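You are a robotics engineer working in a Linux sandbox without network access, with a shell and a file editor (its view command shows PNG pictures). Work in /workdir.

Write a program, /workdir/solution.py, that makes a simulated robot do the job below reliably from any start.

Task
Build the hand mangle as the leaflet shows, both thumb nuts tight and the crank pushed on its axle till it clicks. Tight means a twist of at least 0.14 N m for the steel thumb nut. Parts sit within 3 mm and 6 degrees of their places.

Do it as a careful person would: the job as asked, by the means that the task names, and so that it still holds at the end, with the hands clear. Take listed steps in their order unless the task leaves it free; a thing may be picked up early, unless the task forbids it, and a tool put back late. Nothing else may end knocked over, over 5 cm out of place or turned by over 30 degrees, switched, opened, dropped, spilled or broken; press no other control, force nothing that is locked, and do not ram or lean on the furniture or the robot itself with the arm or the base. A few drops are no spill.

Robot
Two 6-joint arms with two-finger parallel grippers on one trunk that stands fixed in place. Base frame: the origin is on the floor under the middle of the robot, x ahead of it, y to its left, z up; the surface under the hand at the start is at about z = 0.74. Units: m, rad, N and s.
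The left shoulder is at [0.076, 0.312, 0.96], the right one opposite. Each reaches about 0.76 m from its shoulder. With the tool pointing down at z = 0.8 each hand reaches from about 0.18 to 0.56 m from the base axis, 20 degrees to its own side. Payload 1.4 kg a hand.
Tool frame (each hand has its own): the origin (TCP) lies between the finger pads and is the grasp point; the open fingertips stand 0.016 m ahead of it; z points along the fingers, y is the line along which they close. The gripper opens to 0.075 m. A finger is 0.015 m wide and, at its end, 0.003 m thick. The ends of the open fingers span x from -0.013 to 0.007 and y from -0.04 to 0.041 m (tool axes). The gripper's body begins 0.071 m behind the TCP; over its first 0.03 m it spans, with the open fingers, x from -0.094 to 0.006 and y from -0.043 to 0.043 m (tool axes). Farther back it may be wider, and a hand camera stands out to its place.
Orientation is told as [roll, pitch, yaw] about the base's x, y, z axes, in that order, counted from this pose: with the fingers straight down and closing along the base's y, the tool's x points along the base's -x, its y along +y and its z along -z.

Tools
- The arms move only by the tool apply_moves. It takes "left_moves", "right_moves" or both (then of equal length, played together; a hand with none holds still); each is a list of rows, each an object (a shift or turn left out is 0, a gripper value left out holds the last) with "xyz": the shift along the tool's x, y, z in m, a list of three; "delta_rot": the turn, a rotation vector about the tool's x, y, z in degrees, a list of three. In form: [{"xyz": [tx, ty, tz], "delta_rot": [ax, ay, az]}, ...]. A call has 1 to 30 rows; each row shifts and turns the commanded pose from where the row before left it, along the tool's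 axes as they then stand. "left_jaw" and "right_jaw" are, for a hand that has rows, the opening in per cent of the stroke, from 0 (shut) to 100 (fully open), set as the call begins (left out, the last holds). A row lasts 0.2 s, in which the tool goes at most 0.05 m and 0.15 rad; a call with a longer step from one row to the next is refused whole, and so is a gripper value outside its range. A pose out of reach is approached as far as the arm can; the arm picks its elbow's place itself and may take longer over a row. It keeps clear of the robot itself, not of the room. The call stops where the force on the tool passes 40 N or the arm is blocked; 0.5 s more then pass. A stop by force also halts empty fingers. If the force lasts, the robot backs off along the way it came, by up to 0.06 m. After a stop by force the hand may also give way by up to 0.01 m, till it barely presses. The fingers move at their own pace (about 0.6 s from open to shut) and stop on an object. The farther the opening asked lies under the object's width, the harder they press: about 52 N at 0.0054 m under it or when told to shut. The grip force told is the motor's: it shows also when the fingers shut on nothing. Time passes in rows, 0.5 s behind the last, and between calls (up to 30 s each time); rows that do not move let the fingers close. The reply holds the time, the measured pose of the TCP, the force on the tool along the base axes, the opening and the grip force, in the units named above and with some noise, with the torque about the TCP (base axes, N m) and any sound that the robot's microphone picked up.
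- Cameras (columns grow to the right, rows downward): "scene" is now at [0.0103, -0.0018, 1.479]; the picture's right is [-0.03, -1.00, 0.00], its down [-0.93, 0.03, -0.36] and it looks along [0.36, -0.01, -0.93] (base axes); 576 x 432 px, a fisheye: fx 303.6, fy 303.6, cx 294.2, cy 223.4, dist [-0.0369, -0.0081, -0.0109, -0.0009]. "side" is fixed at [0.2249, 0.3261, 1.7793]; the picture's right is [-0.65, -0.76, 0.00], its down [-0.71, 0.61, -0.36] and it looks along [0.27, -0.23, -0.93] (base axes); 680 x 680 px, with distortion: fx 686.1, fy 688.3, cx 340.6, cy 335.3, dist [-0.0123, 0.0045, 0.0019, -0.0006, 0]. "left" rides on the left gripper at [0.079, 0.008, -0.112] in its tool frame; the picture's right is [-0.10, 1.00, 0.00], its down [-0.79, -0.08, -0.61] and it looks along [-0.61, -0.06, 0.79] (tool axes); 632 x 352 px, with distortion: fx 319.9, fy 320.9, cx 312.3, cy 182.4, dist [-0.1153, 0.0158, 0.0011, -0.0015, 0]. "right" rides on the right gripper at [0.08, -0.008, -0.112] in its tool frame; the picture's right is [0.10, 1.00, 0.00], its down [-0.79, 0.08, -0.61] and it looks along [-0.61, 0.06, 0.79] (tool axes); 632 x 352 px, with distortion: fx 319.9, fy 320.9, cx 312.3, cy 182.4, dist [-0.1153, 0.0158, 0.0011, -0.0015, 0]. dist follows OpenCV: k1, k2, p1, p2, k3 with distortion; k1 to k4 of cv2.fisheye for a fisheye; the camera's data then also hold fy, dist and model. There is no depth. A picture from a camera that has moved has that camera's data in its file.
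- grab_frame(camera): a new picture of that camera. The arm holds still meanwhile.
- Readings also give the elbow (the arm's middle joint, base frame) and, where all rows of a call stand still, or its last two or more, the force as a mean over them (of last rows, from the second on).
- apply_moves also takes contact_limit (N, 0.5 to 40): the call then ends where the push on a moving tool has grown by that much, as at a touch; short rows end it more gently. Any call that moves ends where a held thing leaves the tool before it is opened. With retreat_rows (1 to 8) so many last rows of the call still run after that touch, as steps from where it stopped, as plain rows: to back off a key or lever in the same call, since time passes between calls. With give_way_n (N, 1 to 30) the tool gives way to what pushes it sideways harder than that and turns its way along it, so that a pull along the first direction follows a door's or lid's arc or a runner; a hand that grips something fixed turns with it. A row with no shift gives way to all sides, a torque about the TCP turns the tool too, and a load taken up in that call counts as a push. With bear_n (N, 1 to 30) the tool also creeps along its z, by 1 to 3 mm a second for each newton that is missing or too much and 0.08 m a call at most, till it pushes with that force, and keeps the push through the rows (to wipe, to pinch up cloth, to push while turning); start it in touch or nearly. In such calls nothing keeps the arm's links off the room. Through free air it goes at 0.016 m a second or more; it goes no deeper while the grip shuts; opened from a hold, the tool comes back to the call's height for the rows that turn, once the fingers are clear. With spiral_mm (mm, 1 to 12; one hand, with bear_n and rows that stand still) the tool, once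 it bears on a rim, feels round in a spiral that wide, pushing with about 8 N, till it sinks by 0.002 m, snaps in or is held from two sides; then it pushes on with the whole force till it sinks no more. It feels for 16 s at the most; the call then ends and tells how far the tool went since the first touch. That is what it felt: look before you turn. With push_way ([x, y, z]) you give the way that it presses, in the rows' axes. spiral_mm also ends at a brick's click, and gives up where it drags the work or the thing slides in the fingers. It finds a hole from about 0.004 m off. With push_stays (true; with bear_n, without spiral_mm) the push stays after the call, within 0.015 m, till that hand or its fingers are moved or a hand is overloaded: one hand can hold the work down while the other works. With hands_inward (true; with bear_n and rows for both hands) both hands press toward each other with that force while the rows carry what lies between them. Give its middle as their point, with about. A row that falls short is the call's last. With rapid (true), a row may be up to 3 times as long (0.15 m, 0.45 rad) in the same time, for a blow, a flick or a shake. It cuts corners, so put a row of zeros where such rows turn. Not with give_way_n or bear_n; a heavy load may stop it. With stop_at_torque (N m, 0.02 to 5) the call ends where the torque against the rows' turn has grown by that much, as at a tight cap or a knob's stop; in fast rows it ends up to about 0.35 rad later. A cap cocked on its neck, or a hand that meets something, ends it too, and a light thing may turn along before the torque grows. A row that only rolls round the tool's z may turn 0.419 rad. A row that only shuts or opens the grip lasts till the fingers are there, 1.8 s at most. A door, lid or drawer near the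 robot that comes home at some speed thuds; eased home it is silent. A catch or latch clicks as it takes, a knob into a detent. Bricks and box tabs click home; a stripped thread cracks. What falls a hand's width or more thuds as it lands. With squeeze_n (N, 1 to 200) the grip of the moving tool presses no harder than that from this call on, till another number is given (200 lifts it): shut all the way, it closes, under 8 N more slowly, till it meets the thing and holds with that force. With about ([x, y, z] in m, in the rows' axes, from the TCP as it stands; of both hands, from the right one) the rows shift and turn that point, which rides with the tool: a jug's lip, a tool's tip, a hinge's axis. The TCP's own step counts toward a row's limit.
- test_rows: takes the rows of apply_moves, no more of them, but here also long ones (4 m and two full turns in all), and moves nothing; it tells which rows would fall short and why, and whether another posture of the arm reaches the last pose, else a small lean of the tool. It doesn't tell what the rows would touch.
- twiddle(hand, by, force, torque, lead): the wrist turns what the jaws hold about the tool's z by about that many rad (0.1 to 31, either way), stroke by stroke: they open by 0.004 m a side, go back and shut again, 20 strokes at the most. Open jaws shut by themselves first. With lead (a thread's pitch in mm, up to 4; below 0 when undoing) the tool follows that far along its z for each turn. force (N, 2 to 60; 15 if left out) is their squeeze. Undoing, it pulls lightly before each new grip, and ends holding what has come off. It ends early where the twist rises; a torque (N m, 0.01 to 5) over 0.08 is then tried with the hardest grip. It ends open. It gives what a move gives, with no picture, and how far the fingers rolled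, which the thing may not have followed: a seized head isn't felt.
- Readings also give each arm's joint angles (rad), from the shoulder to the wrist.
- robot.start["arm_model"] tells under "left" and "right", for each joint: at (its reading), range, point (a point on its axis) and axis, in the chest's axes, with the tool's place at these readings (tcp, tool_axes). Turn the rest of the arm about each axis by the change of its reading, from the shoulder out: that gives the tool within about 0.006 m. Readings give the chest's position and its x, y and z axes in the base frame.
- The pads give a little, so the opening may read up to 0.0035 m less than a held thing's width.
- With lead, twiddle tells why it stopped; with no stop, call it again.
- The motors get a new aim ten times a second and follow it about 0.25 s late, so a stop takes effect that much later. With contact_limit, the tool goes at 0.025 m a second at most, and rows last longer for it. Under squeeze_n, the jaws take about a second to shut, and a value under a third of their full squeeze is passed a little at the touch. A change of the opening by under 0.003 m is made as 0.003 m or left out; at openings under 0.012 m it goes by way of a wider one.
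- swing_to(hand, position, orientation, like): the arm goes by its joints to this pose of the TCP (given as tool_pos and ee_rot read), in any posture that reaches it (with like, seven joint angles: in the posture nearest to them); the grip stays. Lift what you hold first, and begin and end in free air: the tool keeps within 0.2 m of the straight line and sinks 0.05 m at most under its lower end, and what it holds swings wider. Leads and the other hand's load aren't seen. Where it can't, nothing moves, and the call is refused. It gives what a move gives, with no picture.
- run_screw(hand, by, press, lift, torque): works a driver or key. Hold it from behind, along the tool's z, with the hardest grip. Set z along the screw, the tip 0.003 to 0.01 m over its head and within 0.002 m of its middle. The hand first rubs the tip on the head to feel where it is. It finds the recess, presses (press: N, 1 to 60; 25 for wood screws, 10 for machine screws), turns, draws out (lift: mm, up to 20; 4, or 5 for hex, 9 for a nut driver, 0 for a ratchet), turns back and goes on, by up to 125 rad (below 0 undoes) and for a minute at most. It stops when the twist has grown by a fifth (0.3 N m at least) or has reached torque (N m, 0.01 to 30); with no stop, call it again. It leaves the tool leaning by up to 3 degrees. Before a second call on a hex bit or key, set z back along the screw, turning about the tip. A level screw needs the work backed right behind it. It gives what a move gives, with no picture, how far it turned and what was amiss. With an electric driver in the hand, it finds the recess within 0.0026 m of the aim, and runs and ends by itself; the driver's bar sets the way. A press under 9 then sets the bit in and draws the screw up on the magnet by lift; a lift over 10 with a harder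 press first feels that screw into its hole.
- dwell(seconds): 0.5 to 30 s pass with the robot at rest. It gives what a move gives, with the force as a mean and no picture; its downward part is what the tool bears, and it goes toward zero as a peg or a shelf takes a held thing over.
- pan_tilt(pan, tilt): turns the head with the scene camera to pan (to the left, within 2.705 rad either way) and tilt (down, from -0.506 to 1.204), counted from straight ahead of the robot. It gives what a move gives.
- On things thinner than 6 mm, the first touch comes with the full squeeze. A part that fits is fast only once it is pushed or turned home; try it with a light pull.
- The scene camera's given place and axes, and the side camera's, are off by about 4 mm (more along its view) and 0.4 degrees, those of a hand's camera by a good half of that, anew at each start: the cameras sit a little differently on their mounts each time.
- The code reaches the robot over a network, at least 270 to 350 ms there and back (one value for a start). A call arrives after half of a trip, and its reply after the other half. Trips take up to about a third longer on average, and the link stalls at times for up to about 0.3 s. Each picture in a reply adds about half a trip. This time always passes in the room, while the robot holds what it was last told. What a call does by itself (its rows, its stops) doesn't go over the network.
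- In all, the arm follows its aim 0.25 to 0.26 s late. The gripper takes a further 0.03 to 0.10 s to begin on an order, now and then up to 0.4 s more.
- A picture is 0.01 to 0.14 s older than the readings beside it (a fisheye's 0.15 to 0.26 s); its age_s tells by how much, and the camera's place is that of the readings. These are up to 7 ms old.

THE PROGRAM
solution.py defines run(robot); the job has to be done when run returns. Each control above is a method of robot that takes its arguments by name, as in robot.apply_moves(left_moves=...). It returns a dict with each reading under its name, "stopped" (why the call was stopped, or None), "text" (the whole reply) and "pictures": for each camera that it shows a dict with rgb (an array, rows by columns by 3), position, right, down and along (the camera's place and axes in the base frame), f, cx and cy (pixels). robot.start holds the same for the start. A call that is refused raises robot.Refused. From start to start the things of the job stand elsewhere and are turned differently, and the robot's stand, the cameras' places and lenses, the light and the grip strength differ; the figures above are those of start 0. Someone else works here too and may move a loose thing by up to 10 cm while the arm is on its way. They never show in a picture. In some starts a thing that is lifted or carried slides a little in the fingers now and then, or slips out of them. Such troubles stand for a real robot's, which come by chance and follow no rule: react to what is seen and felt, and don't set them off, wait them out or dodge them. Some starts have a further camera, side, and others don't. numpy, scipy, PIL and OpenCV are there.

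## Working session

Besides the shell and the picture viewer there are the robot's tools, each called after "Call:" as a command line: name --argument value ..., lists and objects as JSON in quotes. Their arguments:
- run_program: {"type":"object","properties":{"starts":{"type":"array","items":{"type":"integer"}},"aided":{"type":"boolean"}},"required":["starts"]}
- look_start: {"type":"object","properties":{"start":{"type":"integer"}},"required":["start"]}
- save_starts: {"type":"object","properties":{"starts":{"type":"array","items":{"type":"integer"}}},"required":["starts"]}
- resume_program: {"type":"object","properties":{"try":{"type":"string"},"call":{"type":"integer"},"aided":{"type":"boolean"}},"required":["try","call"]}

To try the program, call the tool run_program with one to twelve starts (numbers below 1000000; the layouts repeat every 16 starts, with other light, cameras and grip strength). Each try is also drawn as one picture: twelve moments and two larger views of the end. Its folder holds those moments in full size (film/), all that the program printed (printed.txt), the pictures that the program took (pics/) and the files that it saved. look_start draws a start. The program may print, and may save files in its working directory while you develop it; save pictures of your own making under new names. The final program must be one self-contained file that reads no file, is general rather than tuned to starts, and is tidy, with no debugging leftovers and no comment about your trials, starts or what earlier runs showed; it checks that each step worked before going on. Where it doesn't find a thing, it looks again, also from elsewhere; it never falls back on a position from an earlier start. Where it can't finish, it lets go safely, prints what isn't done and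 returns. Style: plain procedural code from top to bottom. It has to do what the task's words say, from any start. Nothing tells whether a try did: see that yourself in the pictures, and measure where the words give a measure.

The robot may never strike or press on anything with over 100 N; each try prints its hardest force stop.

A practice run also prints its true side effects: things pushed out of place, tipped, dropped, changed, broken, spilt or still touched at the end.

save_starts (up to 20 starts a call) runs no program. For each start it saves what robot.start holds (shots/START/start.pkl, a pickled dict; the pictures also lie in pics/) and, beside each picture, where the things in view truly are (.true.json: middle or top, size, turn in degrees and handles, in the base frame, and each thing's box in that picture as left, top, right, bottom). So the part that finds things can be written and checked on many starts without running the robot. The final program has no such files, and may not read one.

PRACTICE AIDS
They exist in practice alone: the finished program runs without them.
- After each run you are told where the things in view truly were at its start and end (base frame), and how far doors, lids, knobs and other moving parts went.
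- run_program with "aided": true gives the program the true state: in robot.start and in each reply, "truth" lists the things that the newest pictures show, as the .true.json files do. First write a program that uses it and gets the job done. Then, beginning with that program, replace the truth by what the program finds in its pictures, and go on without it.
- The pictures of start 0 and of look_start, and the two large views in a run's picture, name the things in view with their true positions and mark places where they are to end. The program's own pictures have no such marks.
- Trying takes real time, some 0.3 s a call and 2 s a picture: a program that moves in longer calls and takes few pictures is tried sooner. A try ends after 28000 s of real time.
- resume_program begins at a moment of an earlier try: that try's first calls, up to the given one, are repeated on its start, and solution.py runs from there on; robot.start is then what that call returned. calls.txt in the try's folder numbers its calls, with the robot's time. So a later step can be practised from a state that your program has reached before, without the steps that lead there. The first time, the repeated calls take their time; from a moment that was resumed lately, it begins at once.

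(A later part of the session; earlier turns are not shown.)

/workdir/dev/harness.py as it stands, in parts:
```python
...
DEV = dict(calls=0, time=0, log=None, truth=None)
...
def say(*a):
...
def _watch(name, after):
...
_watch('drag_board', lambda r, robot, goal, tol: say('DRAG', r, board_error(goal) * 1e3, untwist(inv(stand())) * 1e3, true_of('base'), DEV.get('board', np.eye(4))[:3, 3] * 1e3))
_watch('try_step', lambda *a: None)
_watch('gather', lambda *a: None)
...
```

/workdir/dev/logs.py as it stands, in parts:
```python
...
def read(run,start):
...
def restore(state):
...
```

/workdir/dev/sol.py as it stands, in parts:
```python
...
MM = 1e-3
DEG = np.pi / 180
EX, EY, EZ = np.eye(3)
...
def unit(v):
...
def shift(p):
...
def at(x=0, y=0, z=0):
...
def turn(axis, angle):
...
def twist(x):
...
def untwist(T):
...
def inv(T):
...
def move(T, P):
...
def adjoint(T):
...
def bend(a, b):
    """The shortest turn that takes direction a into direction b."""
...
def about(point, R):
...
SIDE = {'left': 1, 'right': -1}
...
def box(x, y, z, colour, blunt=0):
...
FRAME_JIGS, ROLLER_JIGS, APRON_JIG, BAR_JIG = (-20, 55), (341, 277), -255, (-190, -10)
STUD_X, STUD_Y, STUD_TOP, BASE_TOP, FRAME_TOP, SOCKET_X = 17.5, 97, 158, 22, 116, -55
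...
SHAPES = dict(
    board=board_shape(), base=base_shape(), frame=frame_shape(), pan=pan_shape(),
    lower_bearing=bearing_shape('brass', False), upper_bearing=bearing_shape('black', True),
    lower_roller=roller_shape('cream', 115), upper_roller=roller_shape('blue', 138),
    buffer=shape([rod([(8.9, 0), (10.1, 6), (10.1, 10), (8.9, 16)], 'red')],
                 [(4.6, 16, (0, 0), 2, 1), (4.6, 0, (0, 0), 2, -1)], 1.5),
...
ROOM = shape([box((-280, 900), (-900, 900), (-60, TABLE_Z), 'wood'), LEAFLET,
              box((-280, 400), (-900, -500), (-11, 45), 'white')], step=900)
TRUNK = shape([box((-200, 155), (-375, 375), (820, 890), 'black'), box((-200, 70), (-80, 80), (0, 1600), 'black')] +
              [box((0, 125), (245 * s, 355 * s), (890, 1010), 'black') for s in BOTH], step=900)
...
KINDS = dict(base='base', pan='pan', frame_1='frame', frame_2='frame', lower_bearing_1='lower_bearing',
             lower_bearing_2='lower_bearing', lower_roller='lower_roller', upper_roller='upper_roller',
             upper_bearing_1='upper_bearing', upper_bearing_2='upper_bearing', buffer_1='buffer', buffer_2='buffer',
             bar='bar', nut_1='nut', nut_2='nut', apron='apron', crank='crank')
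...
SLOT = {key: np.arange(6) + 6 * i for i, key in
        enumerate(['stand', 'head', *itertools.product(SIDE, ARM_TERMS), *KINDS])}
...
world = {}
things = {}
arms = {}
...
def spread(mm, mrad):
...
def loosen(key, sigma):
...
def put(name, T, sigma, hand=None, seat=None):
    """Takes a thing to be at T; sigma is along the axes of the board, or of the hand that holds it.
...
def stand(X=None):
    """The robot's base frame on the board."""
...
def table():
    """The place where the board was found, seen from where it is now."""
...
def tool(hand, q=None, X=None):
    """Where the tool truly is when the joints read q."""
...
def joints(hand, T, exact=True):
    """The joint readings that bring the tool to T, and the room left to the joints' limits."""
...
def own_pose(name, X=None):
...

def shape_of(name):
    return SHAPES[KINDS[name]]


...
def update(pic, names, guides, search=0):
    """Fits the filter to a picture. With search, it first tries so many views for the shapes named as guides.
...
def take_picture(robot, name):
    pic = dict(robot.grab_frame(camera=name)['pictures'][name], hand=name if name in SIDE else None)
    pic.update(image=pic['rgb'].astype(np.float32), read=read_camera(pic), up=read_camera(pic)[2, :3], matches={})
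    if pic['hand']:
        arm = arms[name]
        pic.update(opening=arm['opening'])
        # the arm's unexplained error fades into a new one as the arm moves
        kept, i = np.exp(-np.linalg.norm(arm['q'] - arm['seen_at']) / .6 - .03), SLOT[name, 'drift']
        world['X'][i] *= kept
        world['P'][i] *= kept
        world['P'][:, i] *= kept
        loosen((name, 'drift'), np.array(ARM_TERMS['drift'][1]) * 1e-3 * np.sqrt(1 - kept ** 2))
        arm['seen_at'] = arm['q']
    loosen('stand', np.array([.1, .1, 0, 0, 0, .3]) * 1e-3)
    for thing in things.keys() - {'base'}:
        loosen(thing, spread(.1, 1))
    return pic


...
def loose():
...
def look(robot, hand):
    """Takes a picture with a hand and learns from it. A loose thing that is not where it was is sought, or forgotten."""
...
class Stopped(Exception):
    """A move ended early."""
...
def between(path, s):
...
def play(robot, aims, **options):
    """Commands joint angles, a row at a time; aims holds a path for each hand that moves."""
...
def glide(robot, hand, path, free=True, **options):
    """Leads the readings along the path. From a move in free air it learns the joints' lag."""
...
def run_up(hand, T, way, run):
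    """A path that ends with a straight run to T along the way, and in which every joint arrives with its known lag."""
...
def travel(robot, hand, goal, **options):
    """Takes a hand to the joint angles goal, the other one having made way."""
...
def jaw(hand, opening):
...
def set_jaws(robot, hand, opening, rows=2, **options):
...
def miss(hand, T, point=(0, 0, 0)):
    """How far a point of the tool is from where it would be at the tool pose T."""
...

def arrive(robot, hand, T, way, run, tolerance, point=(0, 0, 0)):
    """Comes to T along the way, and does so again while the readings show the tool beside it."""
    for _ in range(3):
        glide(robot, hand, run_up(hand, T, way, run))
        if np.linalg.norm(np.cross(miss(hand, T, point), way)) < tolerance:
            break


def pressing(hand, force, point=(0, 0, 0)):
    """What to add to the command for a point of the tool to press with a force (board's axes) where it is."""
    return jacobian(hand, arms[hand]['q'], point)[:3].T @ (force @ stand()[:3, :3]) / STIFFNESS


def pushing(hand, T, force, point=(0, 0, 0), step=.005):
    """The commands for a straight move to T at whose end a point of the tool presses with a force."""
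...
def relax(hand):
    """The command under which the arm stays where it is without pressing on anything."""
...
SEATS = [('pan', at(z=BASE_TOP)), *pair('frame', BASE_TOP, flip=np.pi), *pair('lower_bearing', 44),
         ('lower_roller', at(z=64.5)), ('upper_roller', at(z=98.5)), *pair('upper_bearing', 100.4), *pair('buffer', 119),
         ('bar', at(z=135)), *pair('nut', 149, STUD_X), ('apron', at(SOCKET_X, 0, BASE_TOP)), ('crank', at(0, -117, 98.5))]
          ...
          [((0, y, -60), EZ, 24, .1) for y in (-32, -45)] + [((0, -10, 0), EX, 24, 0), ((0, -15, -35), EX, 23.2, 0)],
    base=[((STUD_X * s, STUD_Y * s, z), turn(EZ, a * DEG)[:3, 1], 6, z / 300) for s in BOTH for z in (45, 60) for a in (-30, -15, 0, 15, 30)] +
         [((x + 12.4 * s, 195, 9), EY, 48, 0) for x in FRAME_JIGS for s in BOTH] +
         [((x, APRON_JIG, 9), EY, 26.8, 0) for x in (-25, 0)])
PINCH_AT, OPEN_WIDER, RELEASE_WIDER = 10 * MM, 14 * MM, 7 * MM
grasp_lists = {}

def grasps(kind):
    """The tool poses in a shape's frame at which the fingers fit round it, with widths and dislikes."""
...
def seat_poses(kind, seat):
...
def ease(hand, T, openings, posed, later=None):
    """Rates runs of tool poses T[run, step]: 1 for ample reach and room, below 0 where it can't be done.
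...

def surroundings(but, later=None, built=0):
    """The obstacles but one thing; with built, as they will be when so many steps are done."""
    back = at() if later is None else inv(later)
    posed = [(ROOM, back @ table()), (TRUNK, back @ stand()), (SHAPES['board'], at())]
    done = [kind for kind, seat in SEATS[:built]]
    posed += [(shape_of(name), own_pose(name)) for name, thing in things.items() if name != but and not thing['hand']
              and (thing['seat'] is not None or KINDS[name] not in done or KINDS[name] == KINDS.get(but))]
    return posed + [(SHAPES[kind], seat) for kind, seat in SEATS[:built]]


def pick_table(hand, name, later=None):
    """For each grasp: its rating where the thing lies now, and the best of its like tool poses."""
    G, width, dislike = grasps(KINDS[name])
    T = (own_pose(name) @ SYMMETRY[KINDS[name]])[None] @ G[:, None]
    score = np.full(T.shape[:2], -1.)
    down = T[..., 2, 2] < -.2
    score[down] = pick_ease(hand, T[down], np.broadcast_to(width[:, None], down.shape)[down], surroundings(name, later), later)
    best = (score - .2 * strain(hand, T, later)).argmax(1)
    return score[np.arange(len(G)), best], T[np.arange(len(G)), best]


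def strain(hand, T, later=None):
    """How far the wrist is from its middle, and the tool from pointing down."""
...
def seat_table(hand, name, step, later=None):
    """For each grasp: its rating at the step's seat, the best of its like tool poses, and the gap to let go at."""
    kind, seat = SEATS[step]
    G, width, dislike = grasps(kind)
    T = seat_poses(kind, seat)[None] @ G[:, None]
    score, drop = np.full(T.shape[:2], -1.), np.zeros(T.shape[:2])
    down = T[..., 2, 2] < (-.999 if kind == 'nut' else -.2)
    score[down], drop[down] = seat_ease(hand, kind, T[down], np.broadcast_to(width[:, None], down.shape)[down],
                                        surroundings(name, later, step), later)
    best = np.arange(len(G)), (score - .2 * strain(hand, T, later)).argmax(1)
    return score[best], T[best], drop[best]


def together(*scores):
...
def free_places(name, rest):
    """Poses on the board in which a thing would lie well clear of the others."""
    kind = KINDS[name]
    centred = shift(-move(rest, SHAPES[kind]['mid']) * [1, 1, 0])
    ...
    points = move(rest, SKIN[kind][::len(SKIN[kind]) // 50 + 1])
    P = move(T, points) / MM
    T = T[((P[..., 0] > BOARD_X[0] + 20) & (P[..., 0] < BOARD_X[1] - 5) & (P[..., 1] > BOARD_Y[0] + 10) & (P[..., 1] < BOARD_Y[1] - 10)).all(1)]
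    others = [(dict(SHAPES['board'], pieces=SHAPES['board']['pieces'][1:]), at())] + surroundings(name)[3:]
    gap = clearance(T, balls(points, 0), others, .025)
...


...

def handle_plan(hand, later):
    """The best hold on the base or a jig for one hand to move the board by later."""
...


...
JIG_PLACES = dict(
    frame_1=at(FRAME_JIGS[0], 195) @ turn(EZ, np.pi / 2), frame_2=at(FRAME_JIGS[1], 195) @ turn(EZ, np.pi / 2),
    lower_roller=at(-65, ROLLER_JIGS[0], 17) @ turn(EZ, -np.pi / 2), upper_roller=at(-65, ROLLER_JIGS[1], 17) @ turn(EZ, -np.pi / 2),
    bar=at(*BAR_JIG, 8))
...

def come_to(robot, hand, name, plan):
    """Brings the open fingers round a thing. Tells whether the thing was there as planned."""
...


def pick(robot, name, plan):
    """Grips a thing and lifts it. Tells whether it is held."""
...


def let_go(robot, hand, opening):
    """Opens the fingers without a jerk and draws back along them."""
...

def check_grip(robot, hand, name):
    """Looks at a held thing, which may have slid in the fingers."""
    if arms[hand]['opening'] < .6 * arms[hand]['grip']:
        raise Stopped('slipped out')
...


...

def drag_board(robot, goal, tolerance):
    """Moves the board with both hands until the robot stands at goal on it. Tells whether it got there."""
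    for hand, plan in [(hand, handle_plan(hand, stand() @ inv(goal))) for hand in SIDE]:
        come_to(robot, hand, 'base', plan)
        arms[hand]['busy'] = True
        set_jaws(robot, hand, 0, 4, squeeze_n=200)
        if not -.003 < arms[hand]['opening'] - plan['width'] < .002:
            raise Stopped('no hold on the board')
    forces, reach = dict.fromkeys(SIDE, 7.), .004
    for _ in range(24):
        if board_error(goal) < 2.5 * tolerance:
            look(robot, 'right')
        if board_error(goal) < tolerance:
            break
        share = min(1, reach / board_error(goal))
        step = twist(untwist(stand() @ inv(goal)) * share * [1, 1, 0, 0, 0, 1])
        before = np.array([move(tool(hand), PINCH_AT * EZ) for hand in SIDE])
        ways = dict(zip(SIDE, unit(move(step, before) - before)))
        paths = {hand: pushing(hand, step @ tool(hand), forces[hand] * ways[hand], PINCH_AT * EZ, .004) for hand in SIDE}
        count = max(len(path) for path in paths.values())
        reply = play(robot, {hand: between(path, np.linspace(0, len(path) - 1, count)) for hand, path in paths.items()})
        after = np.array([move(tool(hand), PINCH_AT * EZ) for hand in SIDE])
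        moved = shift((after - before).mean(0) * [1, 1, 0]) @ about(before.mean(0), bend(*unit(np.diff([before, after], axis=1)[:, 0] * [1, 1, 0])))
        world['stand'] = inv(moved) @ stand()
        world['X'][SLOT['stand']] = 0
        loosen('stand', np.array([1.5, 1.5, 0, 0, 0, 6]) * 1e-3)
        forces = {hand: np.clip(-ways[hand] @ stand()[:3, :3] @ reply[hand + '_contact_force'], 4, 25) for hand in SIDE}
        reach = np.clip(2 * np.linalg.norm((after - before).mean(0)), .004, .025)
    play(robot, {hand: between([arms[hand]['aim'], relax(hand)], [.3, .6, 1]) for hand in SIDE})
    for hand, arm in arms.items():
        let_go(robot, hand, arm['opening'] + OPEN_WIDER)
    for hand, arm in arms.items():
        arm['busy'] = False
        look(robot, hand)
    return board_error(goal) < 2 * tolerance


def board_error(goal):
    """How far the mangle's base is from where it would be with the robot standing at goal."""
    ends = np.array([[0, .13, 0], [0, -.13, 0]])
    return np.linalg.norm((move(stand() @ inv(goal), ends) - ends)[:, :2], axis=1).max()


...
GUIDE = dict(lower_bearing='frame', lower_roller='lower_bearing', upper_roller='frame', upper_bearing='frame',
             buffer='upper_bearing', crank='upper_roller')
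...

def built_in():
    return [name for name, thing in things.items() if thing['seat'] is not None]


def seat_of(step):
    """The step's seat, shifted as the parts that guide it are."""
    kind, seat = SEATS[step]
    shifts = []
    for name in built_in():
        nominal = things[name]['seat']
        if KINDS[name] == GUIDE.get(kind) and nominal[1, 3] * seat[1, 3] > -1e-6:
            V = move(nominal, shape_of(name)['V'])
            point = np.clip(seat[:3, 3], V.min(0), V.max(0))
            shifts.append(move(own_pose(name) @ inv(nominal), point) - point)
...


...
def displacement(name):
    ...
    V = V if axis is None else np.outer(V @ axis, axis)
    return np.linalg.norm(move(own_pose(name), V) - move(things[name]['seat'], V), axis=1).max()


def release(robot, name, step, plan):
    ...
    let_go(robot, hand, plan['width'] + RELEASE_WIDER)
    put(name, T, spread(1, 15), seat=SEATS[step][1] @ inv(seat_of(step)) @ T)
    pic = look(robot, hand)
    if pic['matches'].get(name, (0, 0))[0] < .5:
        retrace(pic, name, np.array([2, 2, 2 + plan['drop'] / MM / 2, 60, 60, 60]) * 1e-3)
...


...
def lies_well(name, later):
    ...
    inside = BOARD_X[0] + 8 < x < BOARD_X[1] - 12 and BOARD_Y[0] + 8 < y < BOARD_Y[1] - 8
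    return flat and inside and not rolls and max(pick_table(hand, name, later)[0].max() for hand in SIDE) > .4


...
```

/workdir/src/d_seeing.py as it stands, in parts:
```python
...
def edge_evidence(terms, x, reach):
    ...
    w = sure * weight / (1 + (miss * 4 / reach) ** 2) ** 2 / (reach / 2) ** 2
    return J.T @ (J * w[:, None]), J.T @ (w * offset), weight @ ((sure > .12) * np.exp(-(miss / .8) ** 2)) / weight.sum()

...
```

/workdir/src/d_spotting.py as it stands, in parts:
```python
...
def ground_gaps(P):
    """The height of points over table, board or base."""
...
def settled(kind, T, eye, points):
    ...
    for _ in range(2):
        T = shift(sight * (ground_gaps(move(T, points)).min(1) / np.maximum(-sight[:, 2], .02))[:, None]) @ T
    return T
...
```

View /workdir/runs/009_start7/film.png

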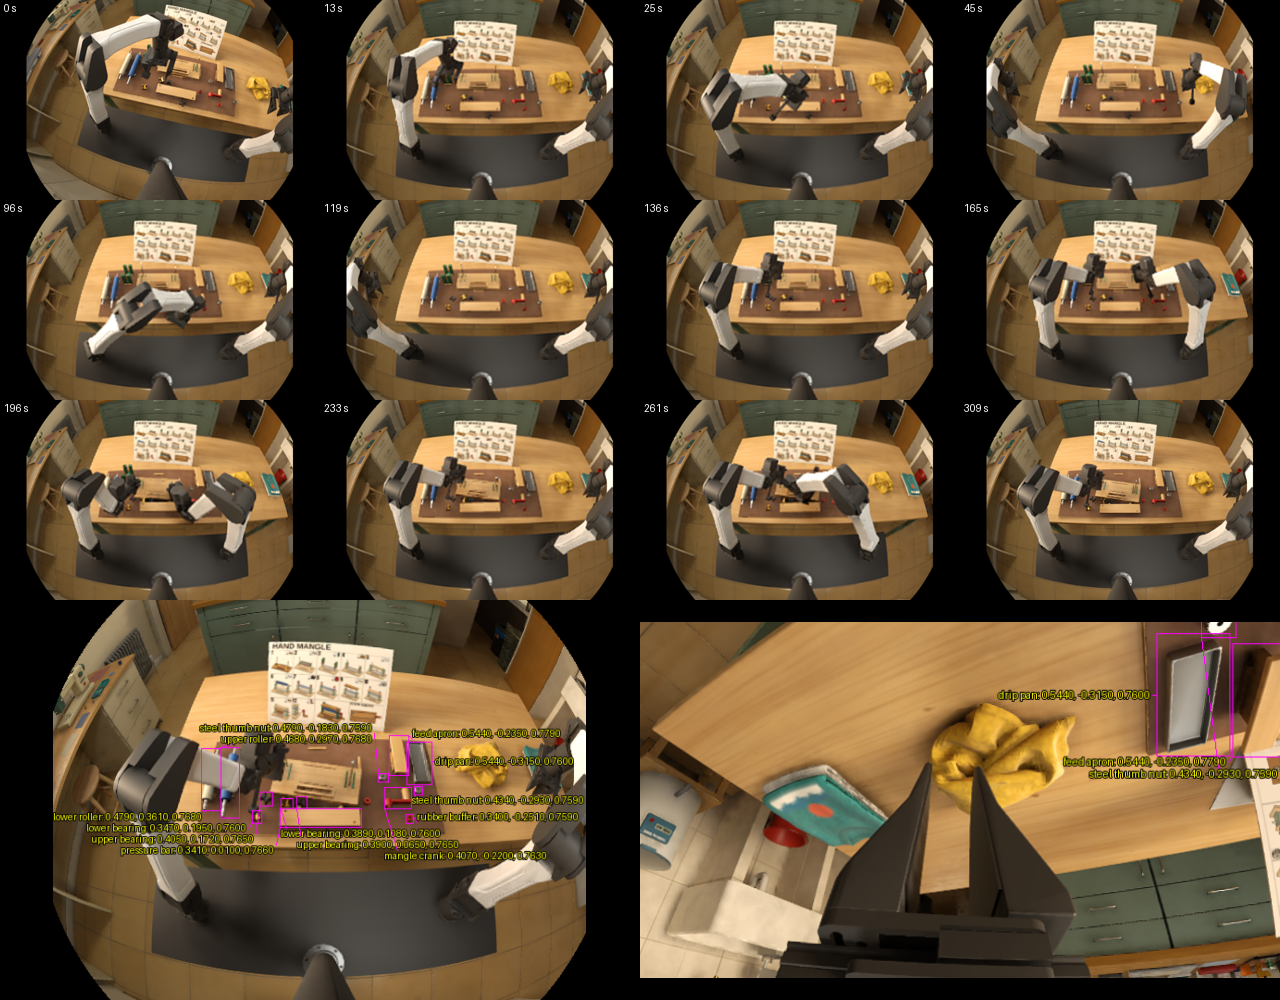

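```bash
cd /workdir && cat > dev/sub.py <<'EOF'
def sub(path, old, new):
    path='/workdir/'+path
    s=open(path).read(); assert s.count(old)==1,(path,old,s.count(old)); open(path,'w').write(s.replace(old,new))
def cut(path, first, upto, new):
    """replace from the text first up to (not including) the text upto"""
    path='/workdir/'+path
    s=open(path).read(); assert s.count(first)==1,(path,first,s.count(first)); a=s.index(first); b=s.index(upto,a+1) if upto else len(s); open(path,'w').write(s[:a]+new+s[b:])
EOF
cd dev; python3 - <<'EOF'
from sub import *
cut('src/f_planning.py',"    base=[((STUD_X * s","PINCH_AT,","""    board=[((-125, y, z), EY, 42.6, z / 20) for y in ROLLER_JIGS for z in (8.5, 9.5, 10.5, 11.5)] +
          [((x, APRON_JIG, z), EY, 26.8, z / 20) for x in (-27, -15) for z in (8.5, 10, 11.5)])
""")
cut('src/f_planning.py',"def handle_plan(",None,'''def handle_plan(hand, later, but=()):
    """The best hold on a jig for one hand to move the board by later, with some things thought away."""
    G, width, dislike = grasps('board')
    own = np.flatnonzero((G[:, 1, 3] * SIDE[hand] > 0) & (G[:, 2, 2] < -.2))
    G, width = G[own], width[own]
    runs, openings = np.stack([G, G @ at(z=-25)], 1), np.tile(width[:, None] + OPEN_WIDER, 2)
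    scores = [ease(hand, runs, openings, surroundings([*but, 'board'], moved), moved) for moved in (None, later)]
    j = (together(*scores) - dislike[own] - .1 * strain(hand, G)).argmax()
    return dict(score=together(*scores)[j], take=G[j], width=width[j])


''')
cut('src/f_planning.py',"def surroundings(","def pick_table",'''def surroundings(but, later=None, built=0):
    """The obstacles but some; with built, as they will be when so many steps are done."""
    back = at() if later is None else inv(later)
    posed = [(ROOM, back @ table()), (TRUNK, back @ stand())] + [(SHAPES['board'], at())] * ('board' not in but)
    done = [kind for kind, seat in SEATS[:built]]
    posed += [(shape_of(name), own_pose(name)) for name, thing in things.items() if name not in but and not thing['hand']
              and (thing['seat'] is not None or KINDS[name] not in done or KINDS[name] == KINDS[but[0]])]
    return posed + [(SHAPES[kind], own_pose('base') @ seat) for kind, seat in SEATS[len(built_in()):built]]


''')
s=open('/workdir/src/f_planning.py').read().replace('surroundings(name','surroundings([name]');open('/workdir/src/f_planning.py','w').write(s)
sub('src/f_planning.py',"T = seat_poses(kind, seat)[None] @ G[:, None]","T = seat_poses(kind, own_pose('base') @ seat)[None] @ G[:, None]")
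sub('src/f_planning.py',"down = T[..., 2, 2] < (-.999 if","down = T[..., 2, 2] < (-.995 if")
sub('src/f_planning.py',"SHAPES['board']['pieces'][1:]), at())] + surroundings","SHAPES['board']['pieces'][1:] + [HANDLE_ROOM]), at())] + surroundings")
sub('src/f_planning.py',"grasp_lists = {}","HANDLE_ROOM = box((-95, 30), (APRON_JIG - 32, APRON_JIG + 32), (0, 60), 'brown')\ngrasp_lists = {}")
cut('src/i_building.py',"def built_in():","def seat_of","")
sub('src/c_belief.py',"def shape_of(name):",'''def built_in():
    return [name for name, thing in things.items() if thing['seat'] is not None]


def jolt(mm):
    """Allows for a shift of the base in its jig, with all that is built on it."""
    A = np.zeros((len(world['X']), 6))
    for name in {'base', *built_in()} & things.keys():
        A[SLOT[name]] = adjoint(inv(own_pose(name))) * np.array([1, 1, 0, 0, 0, 7]) * mm * MM
    world['P'] += A @ A.T


def shape_of(name):''')
sub('src/d_seeing.py',"    for thing in things.keys() - {'base'}:","    jolt(.1)\n    for thing in things.keys() - {'base'}:")
sub('src/i_building.py',"""    kind, seat = SEATS[step]
    shifts = []
    for name in built_in():
        nominal = things[name]['seat']
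        if KINDS[name] == GUIDE.get(kind) and nominal[1, 3] * seat[1, 3] > -1e-6:
""","""    kind, seat = SEATS[step][0], own_pose('base') @ SEATS[step][1]
    shifts = []
    for name in built_in():
        nominal = own_pose('base') @ things[name]['seat']
        if KINDS[name] == GUIDE.get(kind) and nominal[1, 3] * seat[1, 3] > -.002:
""")
sub('src/i_building.py',"move(things[name]['seat'], V), axis=1)","move(own_pose('base') @ things[name]['seat'], V), axis=1)")
sub('src/i_building.py',"""            break
    check_grip(robot, hand, name)
    return gap_left""","""            break
    jolt(.6)
    check_grip(robot, hand, name)
    return gap_left""")
sub('src/i_building.py',"""    put(name, T, spread(1, 15), seat=SEATS[step][1] @ inv(seat_of(step)) @ T)
""","""    put(name, T, spread(1, 15), seat=SEATS[step][1] @ inv(seat_of(step)) @ T)
    jolt(.6)
""")
sub('src/i_building.py',"""    return flat and inside and not rolls and max(""","""    handles = [handle_plan(hand, later, set(loose()) - JIG_PLACES.keys() - {name})['score'] for hand in SIDE]
    return flat and inside and not rolls and min(handles) > .6 and max(""")
cut('src/h_handling.py',"def come_to(","def pick(",'''def hover(robot, hand, T, width):
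    """Brings the open fingers just before the tool pose T, and looks."""
    travel(robot, hand, joints(hand, T @ at(z=-50))[0], **jaw(hand, width + OPEN_WIDER))
    glide(robot, hand, run_up(hand, T @ at(z=-28), T[:3, 2], .012))
    look(robot, hand)


def come_to(robot, hand, name, plan):
    """Brings the open fingers round a thing. Tells whether the thing was there as planned."""
    planned, V = own_pose(name), shape_of(name)['V']
    hover(robot, hand, planned @ plan['take'], plan['width'])
    if name not in things or np.linalg.norm(move(own_pose(name), V) - move(planned, V), axis=1).max() > .006:
        return False
    arrive(robot, hand, own_pose(name) @ plan['take'])
    return True


''')
cut('src/e_moving.py',"def arrive(","def pressing(",'''def arrive(robot, hand, T):
    """Comes to T along the fingers, and does so again while the readings show the fingertips beside it."""
    for _ in range(3):
        glide(robot, hand, run_up(hand, T, T[:3, 2], .02))
        if np.linalg.norm(np.cross(miss(hand, T, .01 * EZ), T[:3, 2])) < .0015:
            break


''')
cut('src/h_handling.py',"def drag_board(","def board_error",'''def drag_board(robot, goal, tolerance):
    """Moves the board by its jigs until the robot stands at goal on it. Tells whether it got there."""
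    for hand, arm in arms.items():
        plan = handle_plan(hand, stand() @ inv(goal))
        hover(robot, hand, plan['take'], plan['width'])
        arrive(robot, hand, at(z=-1.5) @ plan['take'])
        arm['busy'] = True
        set_jaws(robot, hand, 0, 4, squeeze_n=200)
        if not -.003 < arm['opening'] - plan['width'] < .002:
            raise Stopped('no hold on the board')
    grips, forces, reach = {hand: tool(hand) for hand in SIDE}, dict.fromkeys(SIDE, 9.), .005
    for _ in range(30):
        if board_error(goal) < tolerance or max(np.linalg.norm(miss(hand, grips[hand], PINCH_AT * EZ)) for hand in SIDE) > .006:
            break
        step = twist(untwist(stand() @ inv(goal)) * min(1, reach / board_error(goal)) * [1, 1, 0, 0, 0, 1])
        reach = np.clip(2 * haul(robot, grips, step, forces), .005, .025)
    play(robot, {hand: between([arms[hand]['aim'], relax(hand)], [.25, .5, .75, 1]) for hand in SIDE})
    for hand, arm in arms.items():
        let_go(robot, hand, arm['opening'] + OPEN_WIDER)
    for hand, arm in arms.items():
        arm['busy'] = False
        look(robot, hand)
    return board_error(goal) < 2 * tolerance


def haul(robot, grips, step, forces):
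    """Moves the gripped board by one step, learning the forces that this takes. Returns how far it went."""
    before = np.array([move(tool(hand), PINCH_AT * EZ) for hand in SIDE])
    ways = dict(zip(SIDE, unit(move(step, before) - before)))
    paths = {hand: pushing(hand, step @ grips[hand], forces[hand] * ways[hand], PINCH_AT * EZ, .004) for hand in SIDE}
    count = max(len(path) for path in paths.values())
    reply = play(robot, {hand: between(path, np.linspace(0, len(path) - 1, count)) for hand, path in paths.items()})
    forces.update({hand: np.clip(-ways[hand] @ stand()[:3, :3] @ reply[hand + '_contact_force'], 4, 28) for hand in SIDE})
    after = np.array([move(tool(hand), PINCH_AT * EZ) for hand in SIDE])
    went = (after - before).mean(0) * [1, 1, 0]
    swing = bend(*unit(np.diff([before, after], axis=1)[:, 0] * [1, 1, 0]))
    world['stand'] = inv(shift(went) @ about(before.mean(0), swing)) @ stand()
    world['X'][SLOT['stand']] = 0
    loosen('stand', np.array([2, 2, 0, 0, 0, 5]) * 1e-3)
    for hand in SIDE:
        loosen((hand, 'drift'), spread(1, 5))
        look(robot, hand)
    return np.linalg.norm(went)


''')
sub('dev/harness.py',"_watch('try_step'","""_watch('haul', lambda r, robot, grips, step, forces: say(' haul %.1f' % (r * 1e3), np.array(list(forces.values())), [miss(h, grips[h], PINCH_AT * EZ) * 1e3 for h in SIDE], untwist(inv(stand()))[[0, 1, 5]] * 1e3, untwist(DEV.get('board', np.eye(4)))[[0, 1, 5]] * 1e3))
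_watch('try_step'""")
EOF
cd ..; ./mk dev/harness.py dev/x_second.py; cat dev/t_h.py; cd dev; cat > t_m.py <<'EOF'
import logs,sol,numpy as np,time
from sol import *
np.set_printoptions(precision=2,suppress=True,linewidth=200)
for s in (7,12,1,3):
    L=logs.read(9,s);P=[r for r in L if r['kind']=='picture'];logs.restore(P[10]['state'])
    logs.restore([r for r in P if len(r['state']['things'])==17][0]['state'])
    later=stand()@at(440,28,751)@turn(EZ,-6*DEG)
    for but in ((),set(loose())-JIG_PLACES.keys()):
        t=time.time();ps=[handle_plan(h,later,but) for h in SIDE]
        print(s,len(but),[(round(p['score'],2),p['take'][:3,3]*1e3,p['take'][:3,2]) for p in ps],round(time.time()-t,2))
EOF
python3 t_m.py
```

```text
2168 solution.py
"""seat feasibility for a board pose"""
import sys,time;sys.path.insert(0,'/workdir/dev')
from sol import *
import sol,fake
np.set_printoptions(precision=2,suppress=True,linewidth=200)
def setup(x,y,yaw=0):
    begin(fake.Fake(0).start);world['stand']=inv(at(x,y,751)@turn(EZ,yaw*DEG));put('base',at(),spread(.01,.01))
    world['home']=inv(at(570,20,751))
    for n,T in JIG_PLACES.items(): put(n,T,spread(1,1))
    put('crank',at(-167,-210,12)@turn(EZ,np.pi/2)@turn(EY,np.pi/2),spread(1,1))
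    put('apron',at(0,-255)@turn(EZ,np.pi/2),spread(1,1));put('pan',at(0,-335)@turn(EZ,np.pi/2),spread(1,1))
if __name__=='__main__':
  t=time.time()
  for k in PINCHES: grasps(k)
  print({k:len(v[0]) for k,v in grasp_lists.items()},time.time()-t)
  for x,y,yaw in eval(sys.argv[1]):
    setup(x,y,yaw);out=[];t=time.time()
    for step,(kind,seat) in enumerate(SEATS):
        name=[n for n in KINDS if KINDS[n]==kind and not(n in things and things[n]['seated'])][0]
        s='%s '%kind[:1+6*('_' in kind)]+'/'.join('%.1f'%max(seat_table(h,name,step)[0].max(),-.1) for h in SIDE)
        if name in things:
            p=direct_plan(name,step);s+='(%s %.2f)'%(p['hand'][0],max(p['score'],-1))
        put(name,seat,spread(1,1),seated=True);out.append(s.replace('-0.1','-'))
    print(x,y,yaw,'%.0fs'%(time.time()-t),' '.join(out),flush=True)
7 0 [(np.float64(1.3), array([-125. ,  341. ,   18.5]), array([ 0.,  0., -1.])), (np.float64(0.37), array([ -27. , -255. ,   21.5]), array([ 0.,  0., -1.]))] 0.18
7 11 [(np.float64(1.3), array([-125. ,  341. ,   18.5]), array([ 0.,  0., -1.])), (np.float64(1.3), array([ -27. , -255. ,   18.5]), array([ 0.,  0., -1.]))] 0.02
12 0 [(np.float64(1.3), array([-125. ,  341. ,   18.5]), array([ 0.,  0., -1.])), (np.float64(-5.01), array([ -32.  , -255.  ,   20.16]), array([ 0.5 ,  0.  , -0.87]))] 0.03
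12 11 [(np.float64(1.3), array([-125. ,  341. ,   18.5]), array([ 0.,  0., -1.])), (np.float64(1.3), array([ -28.74, -255.  ,   19.85]), array([ 0.17,  0.  , -0.98]))] 0.02
1 0 [(np.float64(1.3), array([-125. ,  341. ,   18.5]), array([ 0.,  0., -1.])), (np.float64(1.29), array([ -33.43, -255.  ,   19.16]), array([ 0.64,  0.  , -0.77]))] 0.03
1 11 [(np.float64(1.3), array([-125. ,  341. ,   18.5]), array([ 0.,  0., -1.])), (np.float64(1.3), array([ -16.74, -255.  ,   19.85]), array([ 0.17,  0.  , -0.98]))] 0.02
3 0 [(np.float64(1.3), array([-125. ,  341. ,   18.5]), array([ 0.,  0., -1.])), (np.float64(1.23), array([ -27. , -255. ,   18.5]), array([ 0.,  0., -1.]))] 0.04
3 11 [(np.float64(1.3), array([-125. ,  341. ,   18.5]), array([ 0.,  0., -1.])), (np.float64(1.23), array([ -27. , -255. ,   18.5]), array([ 0.,  0., -1.]))] 0.02
```

```bash
cd /workdir/dev; python3 - <<'EOF'
from sub import *
sub('src/f_planning.py',"runs, openings = np.stack([G, G @ at(z=-25)], 1), np.tile(width[:, None] + OPEN_WIDER, 2)","runs, openings = np.stack([G, G @ at(z=-25), G], 1), width[:, None] + [OPEN_WIDER, OPEN_WIDER, 0]")
sub('src/d_seeing.py',"> .12) * np.exp(-(miss / .8) ** 2)) / weight.sum()","> .12) * np.exp(-(miss / .8) ** 2)) / (weight.sum() + 1e-9)")
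sub('src/d_spotting.py',"T = shift(sight * (ground_gaps(move(T, points)).min(1) / np.maximum(-sight[:, 2], .02))[:, None]) @ T","T = shift(sight * (ground_gaps(move(T, points)).min(1) / np.maximum(-sight[:, 2], .02)).clip(-.5, .5)[:, None]) @ T")
EOF
cd ..; ./mk dev/harness.py dev/x_second.py
```

```text
2168 solution.py
```

Call:
run_program --starts '[7,1]' --aided true

```text
start 7: the program ran to its end; ended at 579 s after 402 calls; force stops 0; side effects: none; picture: runs/010_start7/film.png
truly, at the start (base frame, m): drip pan middle [0.545, -0.315, 0.76], turned 0.0 degrees; side frame middle [0.6, 0.215, 0.798], turned 0.0 degrees; lower bearing middle [0.415, 0.108, 0.76], turned -150.0 degrees; upper bearing middle [0.413, 0.063, 0.765], turned 91.0 degrees; rubber buffer middle [0.395, -0.128, 0.759], turned -1.0 degrees; side frame middle [0.525, 0.215, 0.798], turned 0.0 degrees; lower bearing middle [0.348, 0.195, 0.76], turned 12.0 degrees; upper bearing middle [0.298, -0.038, 0.765], turned -26.0 degrees; rubber buffer middle [0.341, -0.251, 0.759], turned 14.0 degrees; lower roller middle [0.48, 0.361, 0.768], turned -90.0 degrees; upper roller middle [0.469, 0.297, 0.768], turned -90.0 degrees; pressure bar middle [0.355, 0.01, 0.766], turned -90.0 degrees; feed apron middle [0.545, -0.235, 0.779], turned 0.0 degrees; steel thumb nut middle [0.381, -0.358, 0.759], turned 159.0 degrees; steel thumb nut middle [0.48, -0.183, 0.759], turned -69.0 degrees; mangle crank middle [0.408, -0.22, 0.763], turned -90.0 degrees
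truly, at the end (base frame, m): drip pan middle [0.542, -0.314, 0.76], turned 0.0 degrees; side frame middle [0.597, 0.216, 0.798], turned 0.0 degrees; lower bearing middle [0.412, 0.109, 0.76], turned -150.0 degrees; upper bearing middle [0.41, 0.064, 0.765], turned 91.0 degrees; rubber buffer middle [0.387, -0.132, 0.759], turned -32.0 degrees; side frame middle [0.522, 0.216, 0.798], turned 0.0 degrees; lower bearing middle [0.345, 0.196, 0.76], turned 12.0 degrees; upper bearing middle [0.411, 0.17, 0.765], turned 60.0 degrees; rubber buffer middle [0.338, -0.25, 0.759], turned 14.0 degrees; lower roller middle [0.477, 0.362, 0.768], turned -90.0 degrees; upper roller middle [0.465, 0.298, 0.768], turned -90.0 degrees; pressure bar middle [0.352, 0.011, 0.766], turned -90.0 degrees; feed apron middle [0.424, -0.161, 0.764], turned 84.0 degrees; steel thumb nut middle [0.406, -0.307, 0.759], turned -165.0 degrees; steel thumb nut middle [0.477, -0.182, 0.759], turned -69.0 degrees; mangle crank middle [0.385, -0.222, 0.763], turned -62.0 degrees

start 1: the program ran to its end; ended at 580 s after 401 calls; force stops 0; side effects: none; picture: runs/010_start1/film.png
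truly, at the start (base frame, m): drip pan middle [0.595, -0.365, 0.76], turned 0.0 degrees; side frame middle [0.65, 0.165, 0.798], turned 0.0 degrees; lower bearing middle [0.333, 0.089, 0.756], turned 104.0 degrees; upper bearing middle [0.524, 0.193, 0.765], turned 47.0 degrees; rubber buffer middle [0.428, -0.345, 0.759], turned 119.0 degrees; side frame middle [0.575, 0.165, 0.798], turned 0.0 degrees; lower bearing middle [0.484, 0.047, 0.76], turned -165.0 degrees; upper bearing middle [0.347, -0.155, 0.765], turned -168.0 degrees; rubber buffer middle [0.654, -0.435, 0.748], turned 138.0 degrees; lower roller middle [0.53, 0.311, 0.768], turned -90.0 degrees; upper roller middle [0.519, 0.247, 0.768], turned -90.0 degrees; pressure bar middle [0.405, -0.04, 0.766], turned -90.0 degrees; feed apron middle [0.592, -0.233, 0.779], turned 163.0 degrees; steel thumb nut middle [0.466, -0.399, 0.759], turned -27.0 degrees; steel thumb nut middle [0.428, -0.19, 0.759], turned -26.0 degrees; mangle crank middle [0.458, -0.27, 0.763], turned -90.0 degrees
truly, at the end (base frame, m): drip pan middle [0.589, -0.362, 0.76], turned 0.0 degrees; side frame middle [0.646, 0.168, 0.798], turned 0.0 degrees; lower bearing middle [0.393, 0.122, 0.76], turned 30.0 degrees; upper bearing middle [0.52, 0.197, 0.765], turned 47.0 degrees; rubber buffer middle [0.422, -0.341, 0.759], turned 119.0 degrees; side frame middle [0.571, 0.168, 0.798], turned 0.0 degrees; lower bearing middle [0.479, 0.051, 0.76], turned -165.0 degrees; upper bearing middle [0.388, -0.293, 0.765], turned 179.0 degrees; rubber buffer middle [0.486, -0.198, 0.759], turned -128.0 degrees; lower roller middle [0.526, 0.314, 0.768], turned -90.0 degrees; upper roller middle [0.514, 0.25, 0.768], turned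 -90.0 degrees; pressure bar middle [0.4, -0.036, 0.766], turned -90.0 degrees; feed apron middle [0.586, -0.23, 0.779], turned 163.0 degrees; steel thumb nut middle [0.46, -0.395, 0.759], turned -27.0 degrees; steel thumb nut middle [0.422, -0.186, 0.759], turned -26.0 degrees; mangle crank middle [0.452, -0.266, 0.763], turned -90.0 degrees
```

```bash
cd /workdir; for s in 7 1; do echo "== $s"; grep -v "find " runs/010_start$s/say.txt | cut -c1-200 | awk '/haul/{n++; if(n>12 && n%10) next} {print}' | head -45; done
```

```text
== 7
[25 47s] missing []
[25 47s] STAGE apron [  -0.2 -255.4   27.9] up [ 0. -0.  1.] ('right', np.float64(6.5), array([-104., -138.,    0.]), array([0., 0., 1.]), 10, 10)
[31 90s]  pick True o 39.2
[38 104s]  laid [-104.  -138.    27.9] true [-100. -136.   28.] yaw 90.0 tilt 0 est-true [-4.  -2.  -0.2]
[38 104s] STAGE upper_bearing_2 [-246.9  -58.4   13.9] up [0. 0. 1.] ('left', np.float64(6.4), array([-136.,  150.,    0.]), array([0., 0., 1.]), 0, 0)
[45 130s]  pick True o 25.2
[52 144s]  laid [-135.8  151.7   13.9] true [-130.  149.   14.] yaw 60.0 tilt 0 est-true [-5.8  2.7 -0.1]
[57 159s] STAGE nut_2 [-163.5 -379.     8.5] up [0. 0. 1.] ('right', np.float64(6.8), array([-136., -330.,    0.]), array([0., 0., 1.]), 0, 0)
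[63 176s]  pick True o 23.4
[70 188s]  laid [-136.2 -328.9    8.5] true [-136. -328.    8.] yaw -165.0 tilt 0 est-true [-0.2 -0.9  0.5]
[86 227s]  haul 3.0 [8.5 9.1] [array([-0.5,  0.8,  1.4]), array([-0.5, -0.9,  0.1])] [542.2  22.7   2.4] [545.  20.   0.]
[89 230s]  haul 0.3 [4.  6.6] [array([0.1, 0.4, 0.6]), array([-0.4, -0.8,  0. ])] [541.7  22.9   3. ] [545.  20.   0.]
[92 233s]  haul 0.5 [4.5 4. ] [array([0.3, 0.3, 0.4]), array([-0.4, -0.8,  0.1])] [542.   22.7   2.7] [545.  20.   0.]
[95 236s]  haul 0.2 [4.7 8.1] [array([0.3, 0.3, 0.4]), array([-0.4, -0.8,  0.1])] [541.8  22.8   2.7] [545.  20.   0.]
[98 238s]  haul 0.2 [5.8 7.5] [array([0.2, 0.3, 0.5]), array([-0.4, -0.8,  0.1])] [541.6  22.7   2.2] [545.  20.   0.]
[101 241s]  haul 0.2 [6.1 4. ] [array([0.3, 0.3, 0.4]), array([-0.3, -0.8,  0.1])] [541.6  22.9   2.6] [545.  20.   0.]
[104 244s]  haul 0.1 [6.8 8.9] [array([0.3, 0.3, 0.4]), array([-0.3, -0.8,  0.1])] [541.5  22.9   2.8] [545.  20.   0.]
[107 247s]  haul 0.6 [6.  7.1] [array([0.3, 0.3, 0.4]), array([-0.4, -0.8,  0.1])] [541.   23.1   2.3] [545.  20.   0.]
[110 250s]  haul 0.2 [5.7 5. ] [array([0.3, 0.3, 0.4]), array([-0.3, -0.8,  0.1])] [541.1  23.    2.3] [545.  20.   0.]
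[113 253s]  haul 0.2 [6.7 7.5] [array([0.3, 0.3, 0.4]), array([-0.3, -0.8,  0.1])] [541.3  23.1   2.8] [545.  20.   0.]
[116 256s]  haul 0.4 [6.6 7.4] [array([0.3, 0.3, 0.4]), array([-0.3, -0.7,  0.1])] [541.   23.2   2.5] [545.  20.   0.]
[119 259s]  haul 0.1 [7.9 4.2] [array([0.3, 0.3, 0.4]), array([-0.3, -0.7,  0.1])] [540.9  23.1   2.3] [544.  20.   0.]
[143 282s]  haul 0.6 [6.6 9.2] [array([0.3, 0.3, 0.4]), array([-0.3, -0.8,  0.1])] [540.9  23.2   3.5] [544.  20.   0.]
[173 310s]  haul 0.4 [4.2 5.7] [array([0.3, 0.3, 0.4]), array([-0.3, -0.7,  0.1])] [540.4  23.    2. ] [544.  20.   0.]
[182 323s] DRAG False 116.99945360602929 [542.5  24.5 752.2   0.    0.    6.1] None [544.  20. 751.]
[223 381s]  haul 0.0 [4.  4.1] [array([-0.7,  1.4,  2.6]), array([ 0.1,  0.1, -0.1])] [542.1  24.5   7.6] [543.  20.   0.]
[253 410s]  haul 0.3 [4.5 4.9] [array([-0.7,  1.4,  2.5]), array([ 0.1,  0.1, -0.1])] [541.5  24.3   7.6] [543.  21.   0.]
[283 438s]  haul 0.2 [4.8 4. ] [array([-0.6,  1.5,  2.3]), array([ 0.1,  0.1, -0.1])] [541.2  24.8   9. ] [543.  21.   0.]
[292 450s] DRAG False 117.16987919488925 [542.5  23.4 752.1  -0.    0.    7.5] None [543.  21. 751.]
[333 508s]  haul 0.1 [4. 4.] [array([-1.3,  0.9,  2.3]), array([-0.1, -0.8, -0.1])] [540.9  24.1   7.3] [543.  21.   0.]
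[363 537s]  haul 0.1 [4.  5.9] [array([-1.2,  1. ,  2.3]), array([-0.1, -0.8, -0. ])] [540.3  24.1   7.4] [542.  21.   0.]
[393 565s]  haul 0.0 [4. 4.] [array([-1.2,  0.9,  2.2]), array([-0.1, -0.8, -0.1])] [540.5  24.2   7.9] [542.  21.   0.]
[402 578s] DRAG False 117.5601380833526 [542.9  23.7 752.1  -0.    0.    7.4] None [542.  21. 751.]
== 1
[25 47s] missing []
[25 47s] STAGE upper_bearing_2 [-247.7 -125.    13.9] up [-0.  0.  1.] ('right', np.float64(6.4), array([-200., -266.,    0.]), array([0., 0., 1.]), 10, 10)
[31 93s]  pick True o 25.3
[38 104s]  laid [-199.8 -266.8   13.8] true [-201. -267.   14.] yaw 180.0 tilt 0 est-true [ 1.2  0.2 -0.2]
[38 104s] STAGE lower_bearing_2 [-261.4  118.9    4.6] up [-0.7 -0.   0.7] ('left', np.float64(6.2), array([-200.,  150.,    0.]), array([0., 0., 1.]), 22, 20)
[46 131s]  pick True o 25.5
[53 144s]  laid [-199.1  150.5    9.3] true [-198.  148.    9.] yaw 30.0 tilt 0 est-true [-1.1  2.5  0.3]
[53 144s] STAGE buffer_2 [  59.4 -405.7   -3. ] up [-0.  0.  1.] ('right', np.float64(4.6), array([-104., -170.,    0.]), array([0., 0., 1.]), 40, 40)
[61 172s]  pick True o 15.0
[68 185s]  laid [-103.2 -171.4    8. ] true [-104. -172.    8.] yaw -128.0 tilt 0 est-true [0.8 0.6 0. ]
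[83 221s]  haul 3.5 [8.3 8. ] [array([-0.3,  0.5,  0. ]), array([-0.2, -0.3, -0.2])] [589.6 -26.5   3.9] [595. -30.   0.]
[86 224s]  haul 0.6 [10.2  6.7] [array([-0.3,  0.5, -0.2]), array([-0.1, -0.3, -0.2])] [589.  -26.2   3.2] [595. -30.   0.]
[89 227s]  haul 0.3 [4.5 8. ] [array([-0.3,  0.4, -0.2]), array([-0.1, -0.3, -0.1])] [588.8 -26.    3.5] [595. -30.   0.]
[92 230s]  haul 0.6 [4.  9.3] [array([-0.4,  0.4, -0.1]), array([-0.1, -0.3, -0.1])] [589.1 -26.5   2.3] [595. -30.   0.]
[95 233s]  haul 0.3 [5.2 9.4] [array([-0.4,  0.4, -0.1]), array([-0.1, -0.3, -0.1])] [588.8 -26.5   2.1] [595. -30.   0.]
[98 236s]  haul 0.3 [7.6 9.2] [array([-0.4,  0.4, -0.1]), array([-0.1, -0.3, -0.1])] [588.6 -26.4   1.8] [595. -30.   0.]
[101 238s]  haul 0.2 [7.7 7.8] [array([-0.4,  0.4, -0.1]), array([-0.2, -0.3, -0.1])] [588.6 -26.1   2.6] [595. -30.   0.]
[104 241s]  haul 0.3 [8.9 7.6] [array([-0.3,  0.4, -0.1]), array([-0.1, -0.3, -0.1])] [588.9 -26.1   3.5] [595. -30.   0.]
[107 244s]  haul 0.3 [8.6 6.4] [array([-0.4,  0.4, -0. ]), array([-0.2, -0.3, -0.1])] [588.7 -26.    3.5] [595. -30.   0.]
[110 247s]  haul 0.2 [5.5 7.8] [array([-0.4,  0.4,  0. ]), array([-0.2, -0.3, -0.1])] [588.9 -26.1   3.4] [594. -30.   0.]
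[113 250s]  haul 0.2 [4.  8.2] [array([-0.4,  0.4,  0. ]), array([-0.2, -0.3, -0.1])] [588.9 -26.3   3.1] [594. -30.   0.]
[116 253s]  haul 0.1 [4. 8.] [array([-0.4,  0.4,  0. ]), array([-0.2, -0.3, -0.1])] [588.8 -26.2   2.6] [594. -30.   0.]
[140 276s]  haul 0.4 [4.  7.9] [array([-0.6,  0.4,  0.1]), array([-0.4, -0.3, -0. ])] [589.1 -26.    3.1] [594. -29.   0.]
[170 305s]  haul 0.0 [5.8 7.8] [array([-0.7,  0.4,  0.3]), array([-0.5, -0.3, -0. ])] [588.5 -25.8   2.1] [594. -29.   0.]
[179 317s] DRAG False 174.39838327162477 [591.  -29.3 751.2  -0.    0.   -1.1] None [594. -29. 751.]
[221 378s]  haul 0.1 [6.4 8.5] [array([0.6, 0.1, 1. ]), array([-0.2, -0.1,  0.1])] [588.8 -24.9   0.6] [593. -29.   0.]
[251 407s]  haul 0.4 [6.6 8.4] [array([0.7, 0.1, 1.1]), array([-0.3, -0.1,  0.2])] [587.3 -23.6   0.5] [592. -28.   0.]
[281 436s]  haul 0.0 [ 4.1 10. ] [array([0.8, 0.1, 1.2]), array([-0.3, -0.1,  0.2])] [586.7 -23.7   0.6] [592. -28.   0.]
[290 448s] DRAG False 173.09558648382009 [591.1 -26.1 751.3  -0.    0.   -4.2] None [592. -28. 751.]
[332 509s]  haul 0.1 [ 7.6 10.4] [array([0. , 0.2, 0.3]), array([-0.3,  0. ,  0.1])] [585.9 -23.2  -2.3] [591. -27.   0.]
[362 538s]  haul 0.1 [ 4.  12.4] [array([0.2, 0.3, 0.2]), array([-0.4,  0. ,  0.1])] [584.7 -22.5  -1.7] [591. -27.   0.]
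[392 566s]  haul 0.1 [ 7.4 14.3] [array([0.2, 0.3, 0.1]), array([-0.5,  0. ,  0.2])] [583.7 -21.6  -1.7] [590. -26.   0.]
[401 578s] DRAG False 168.19057641935277 [586.4 -24.2 751.3  -0.    0.   -2.3] None [590. -26. 751.]
```

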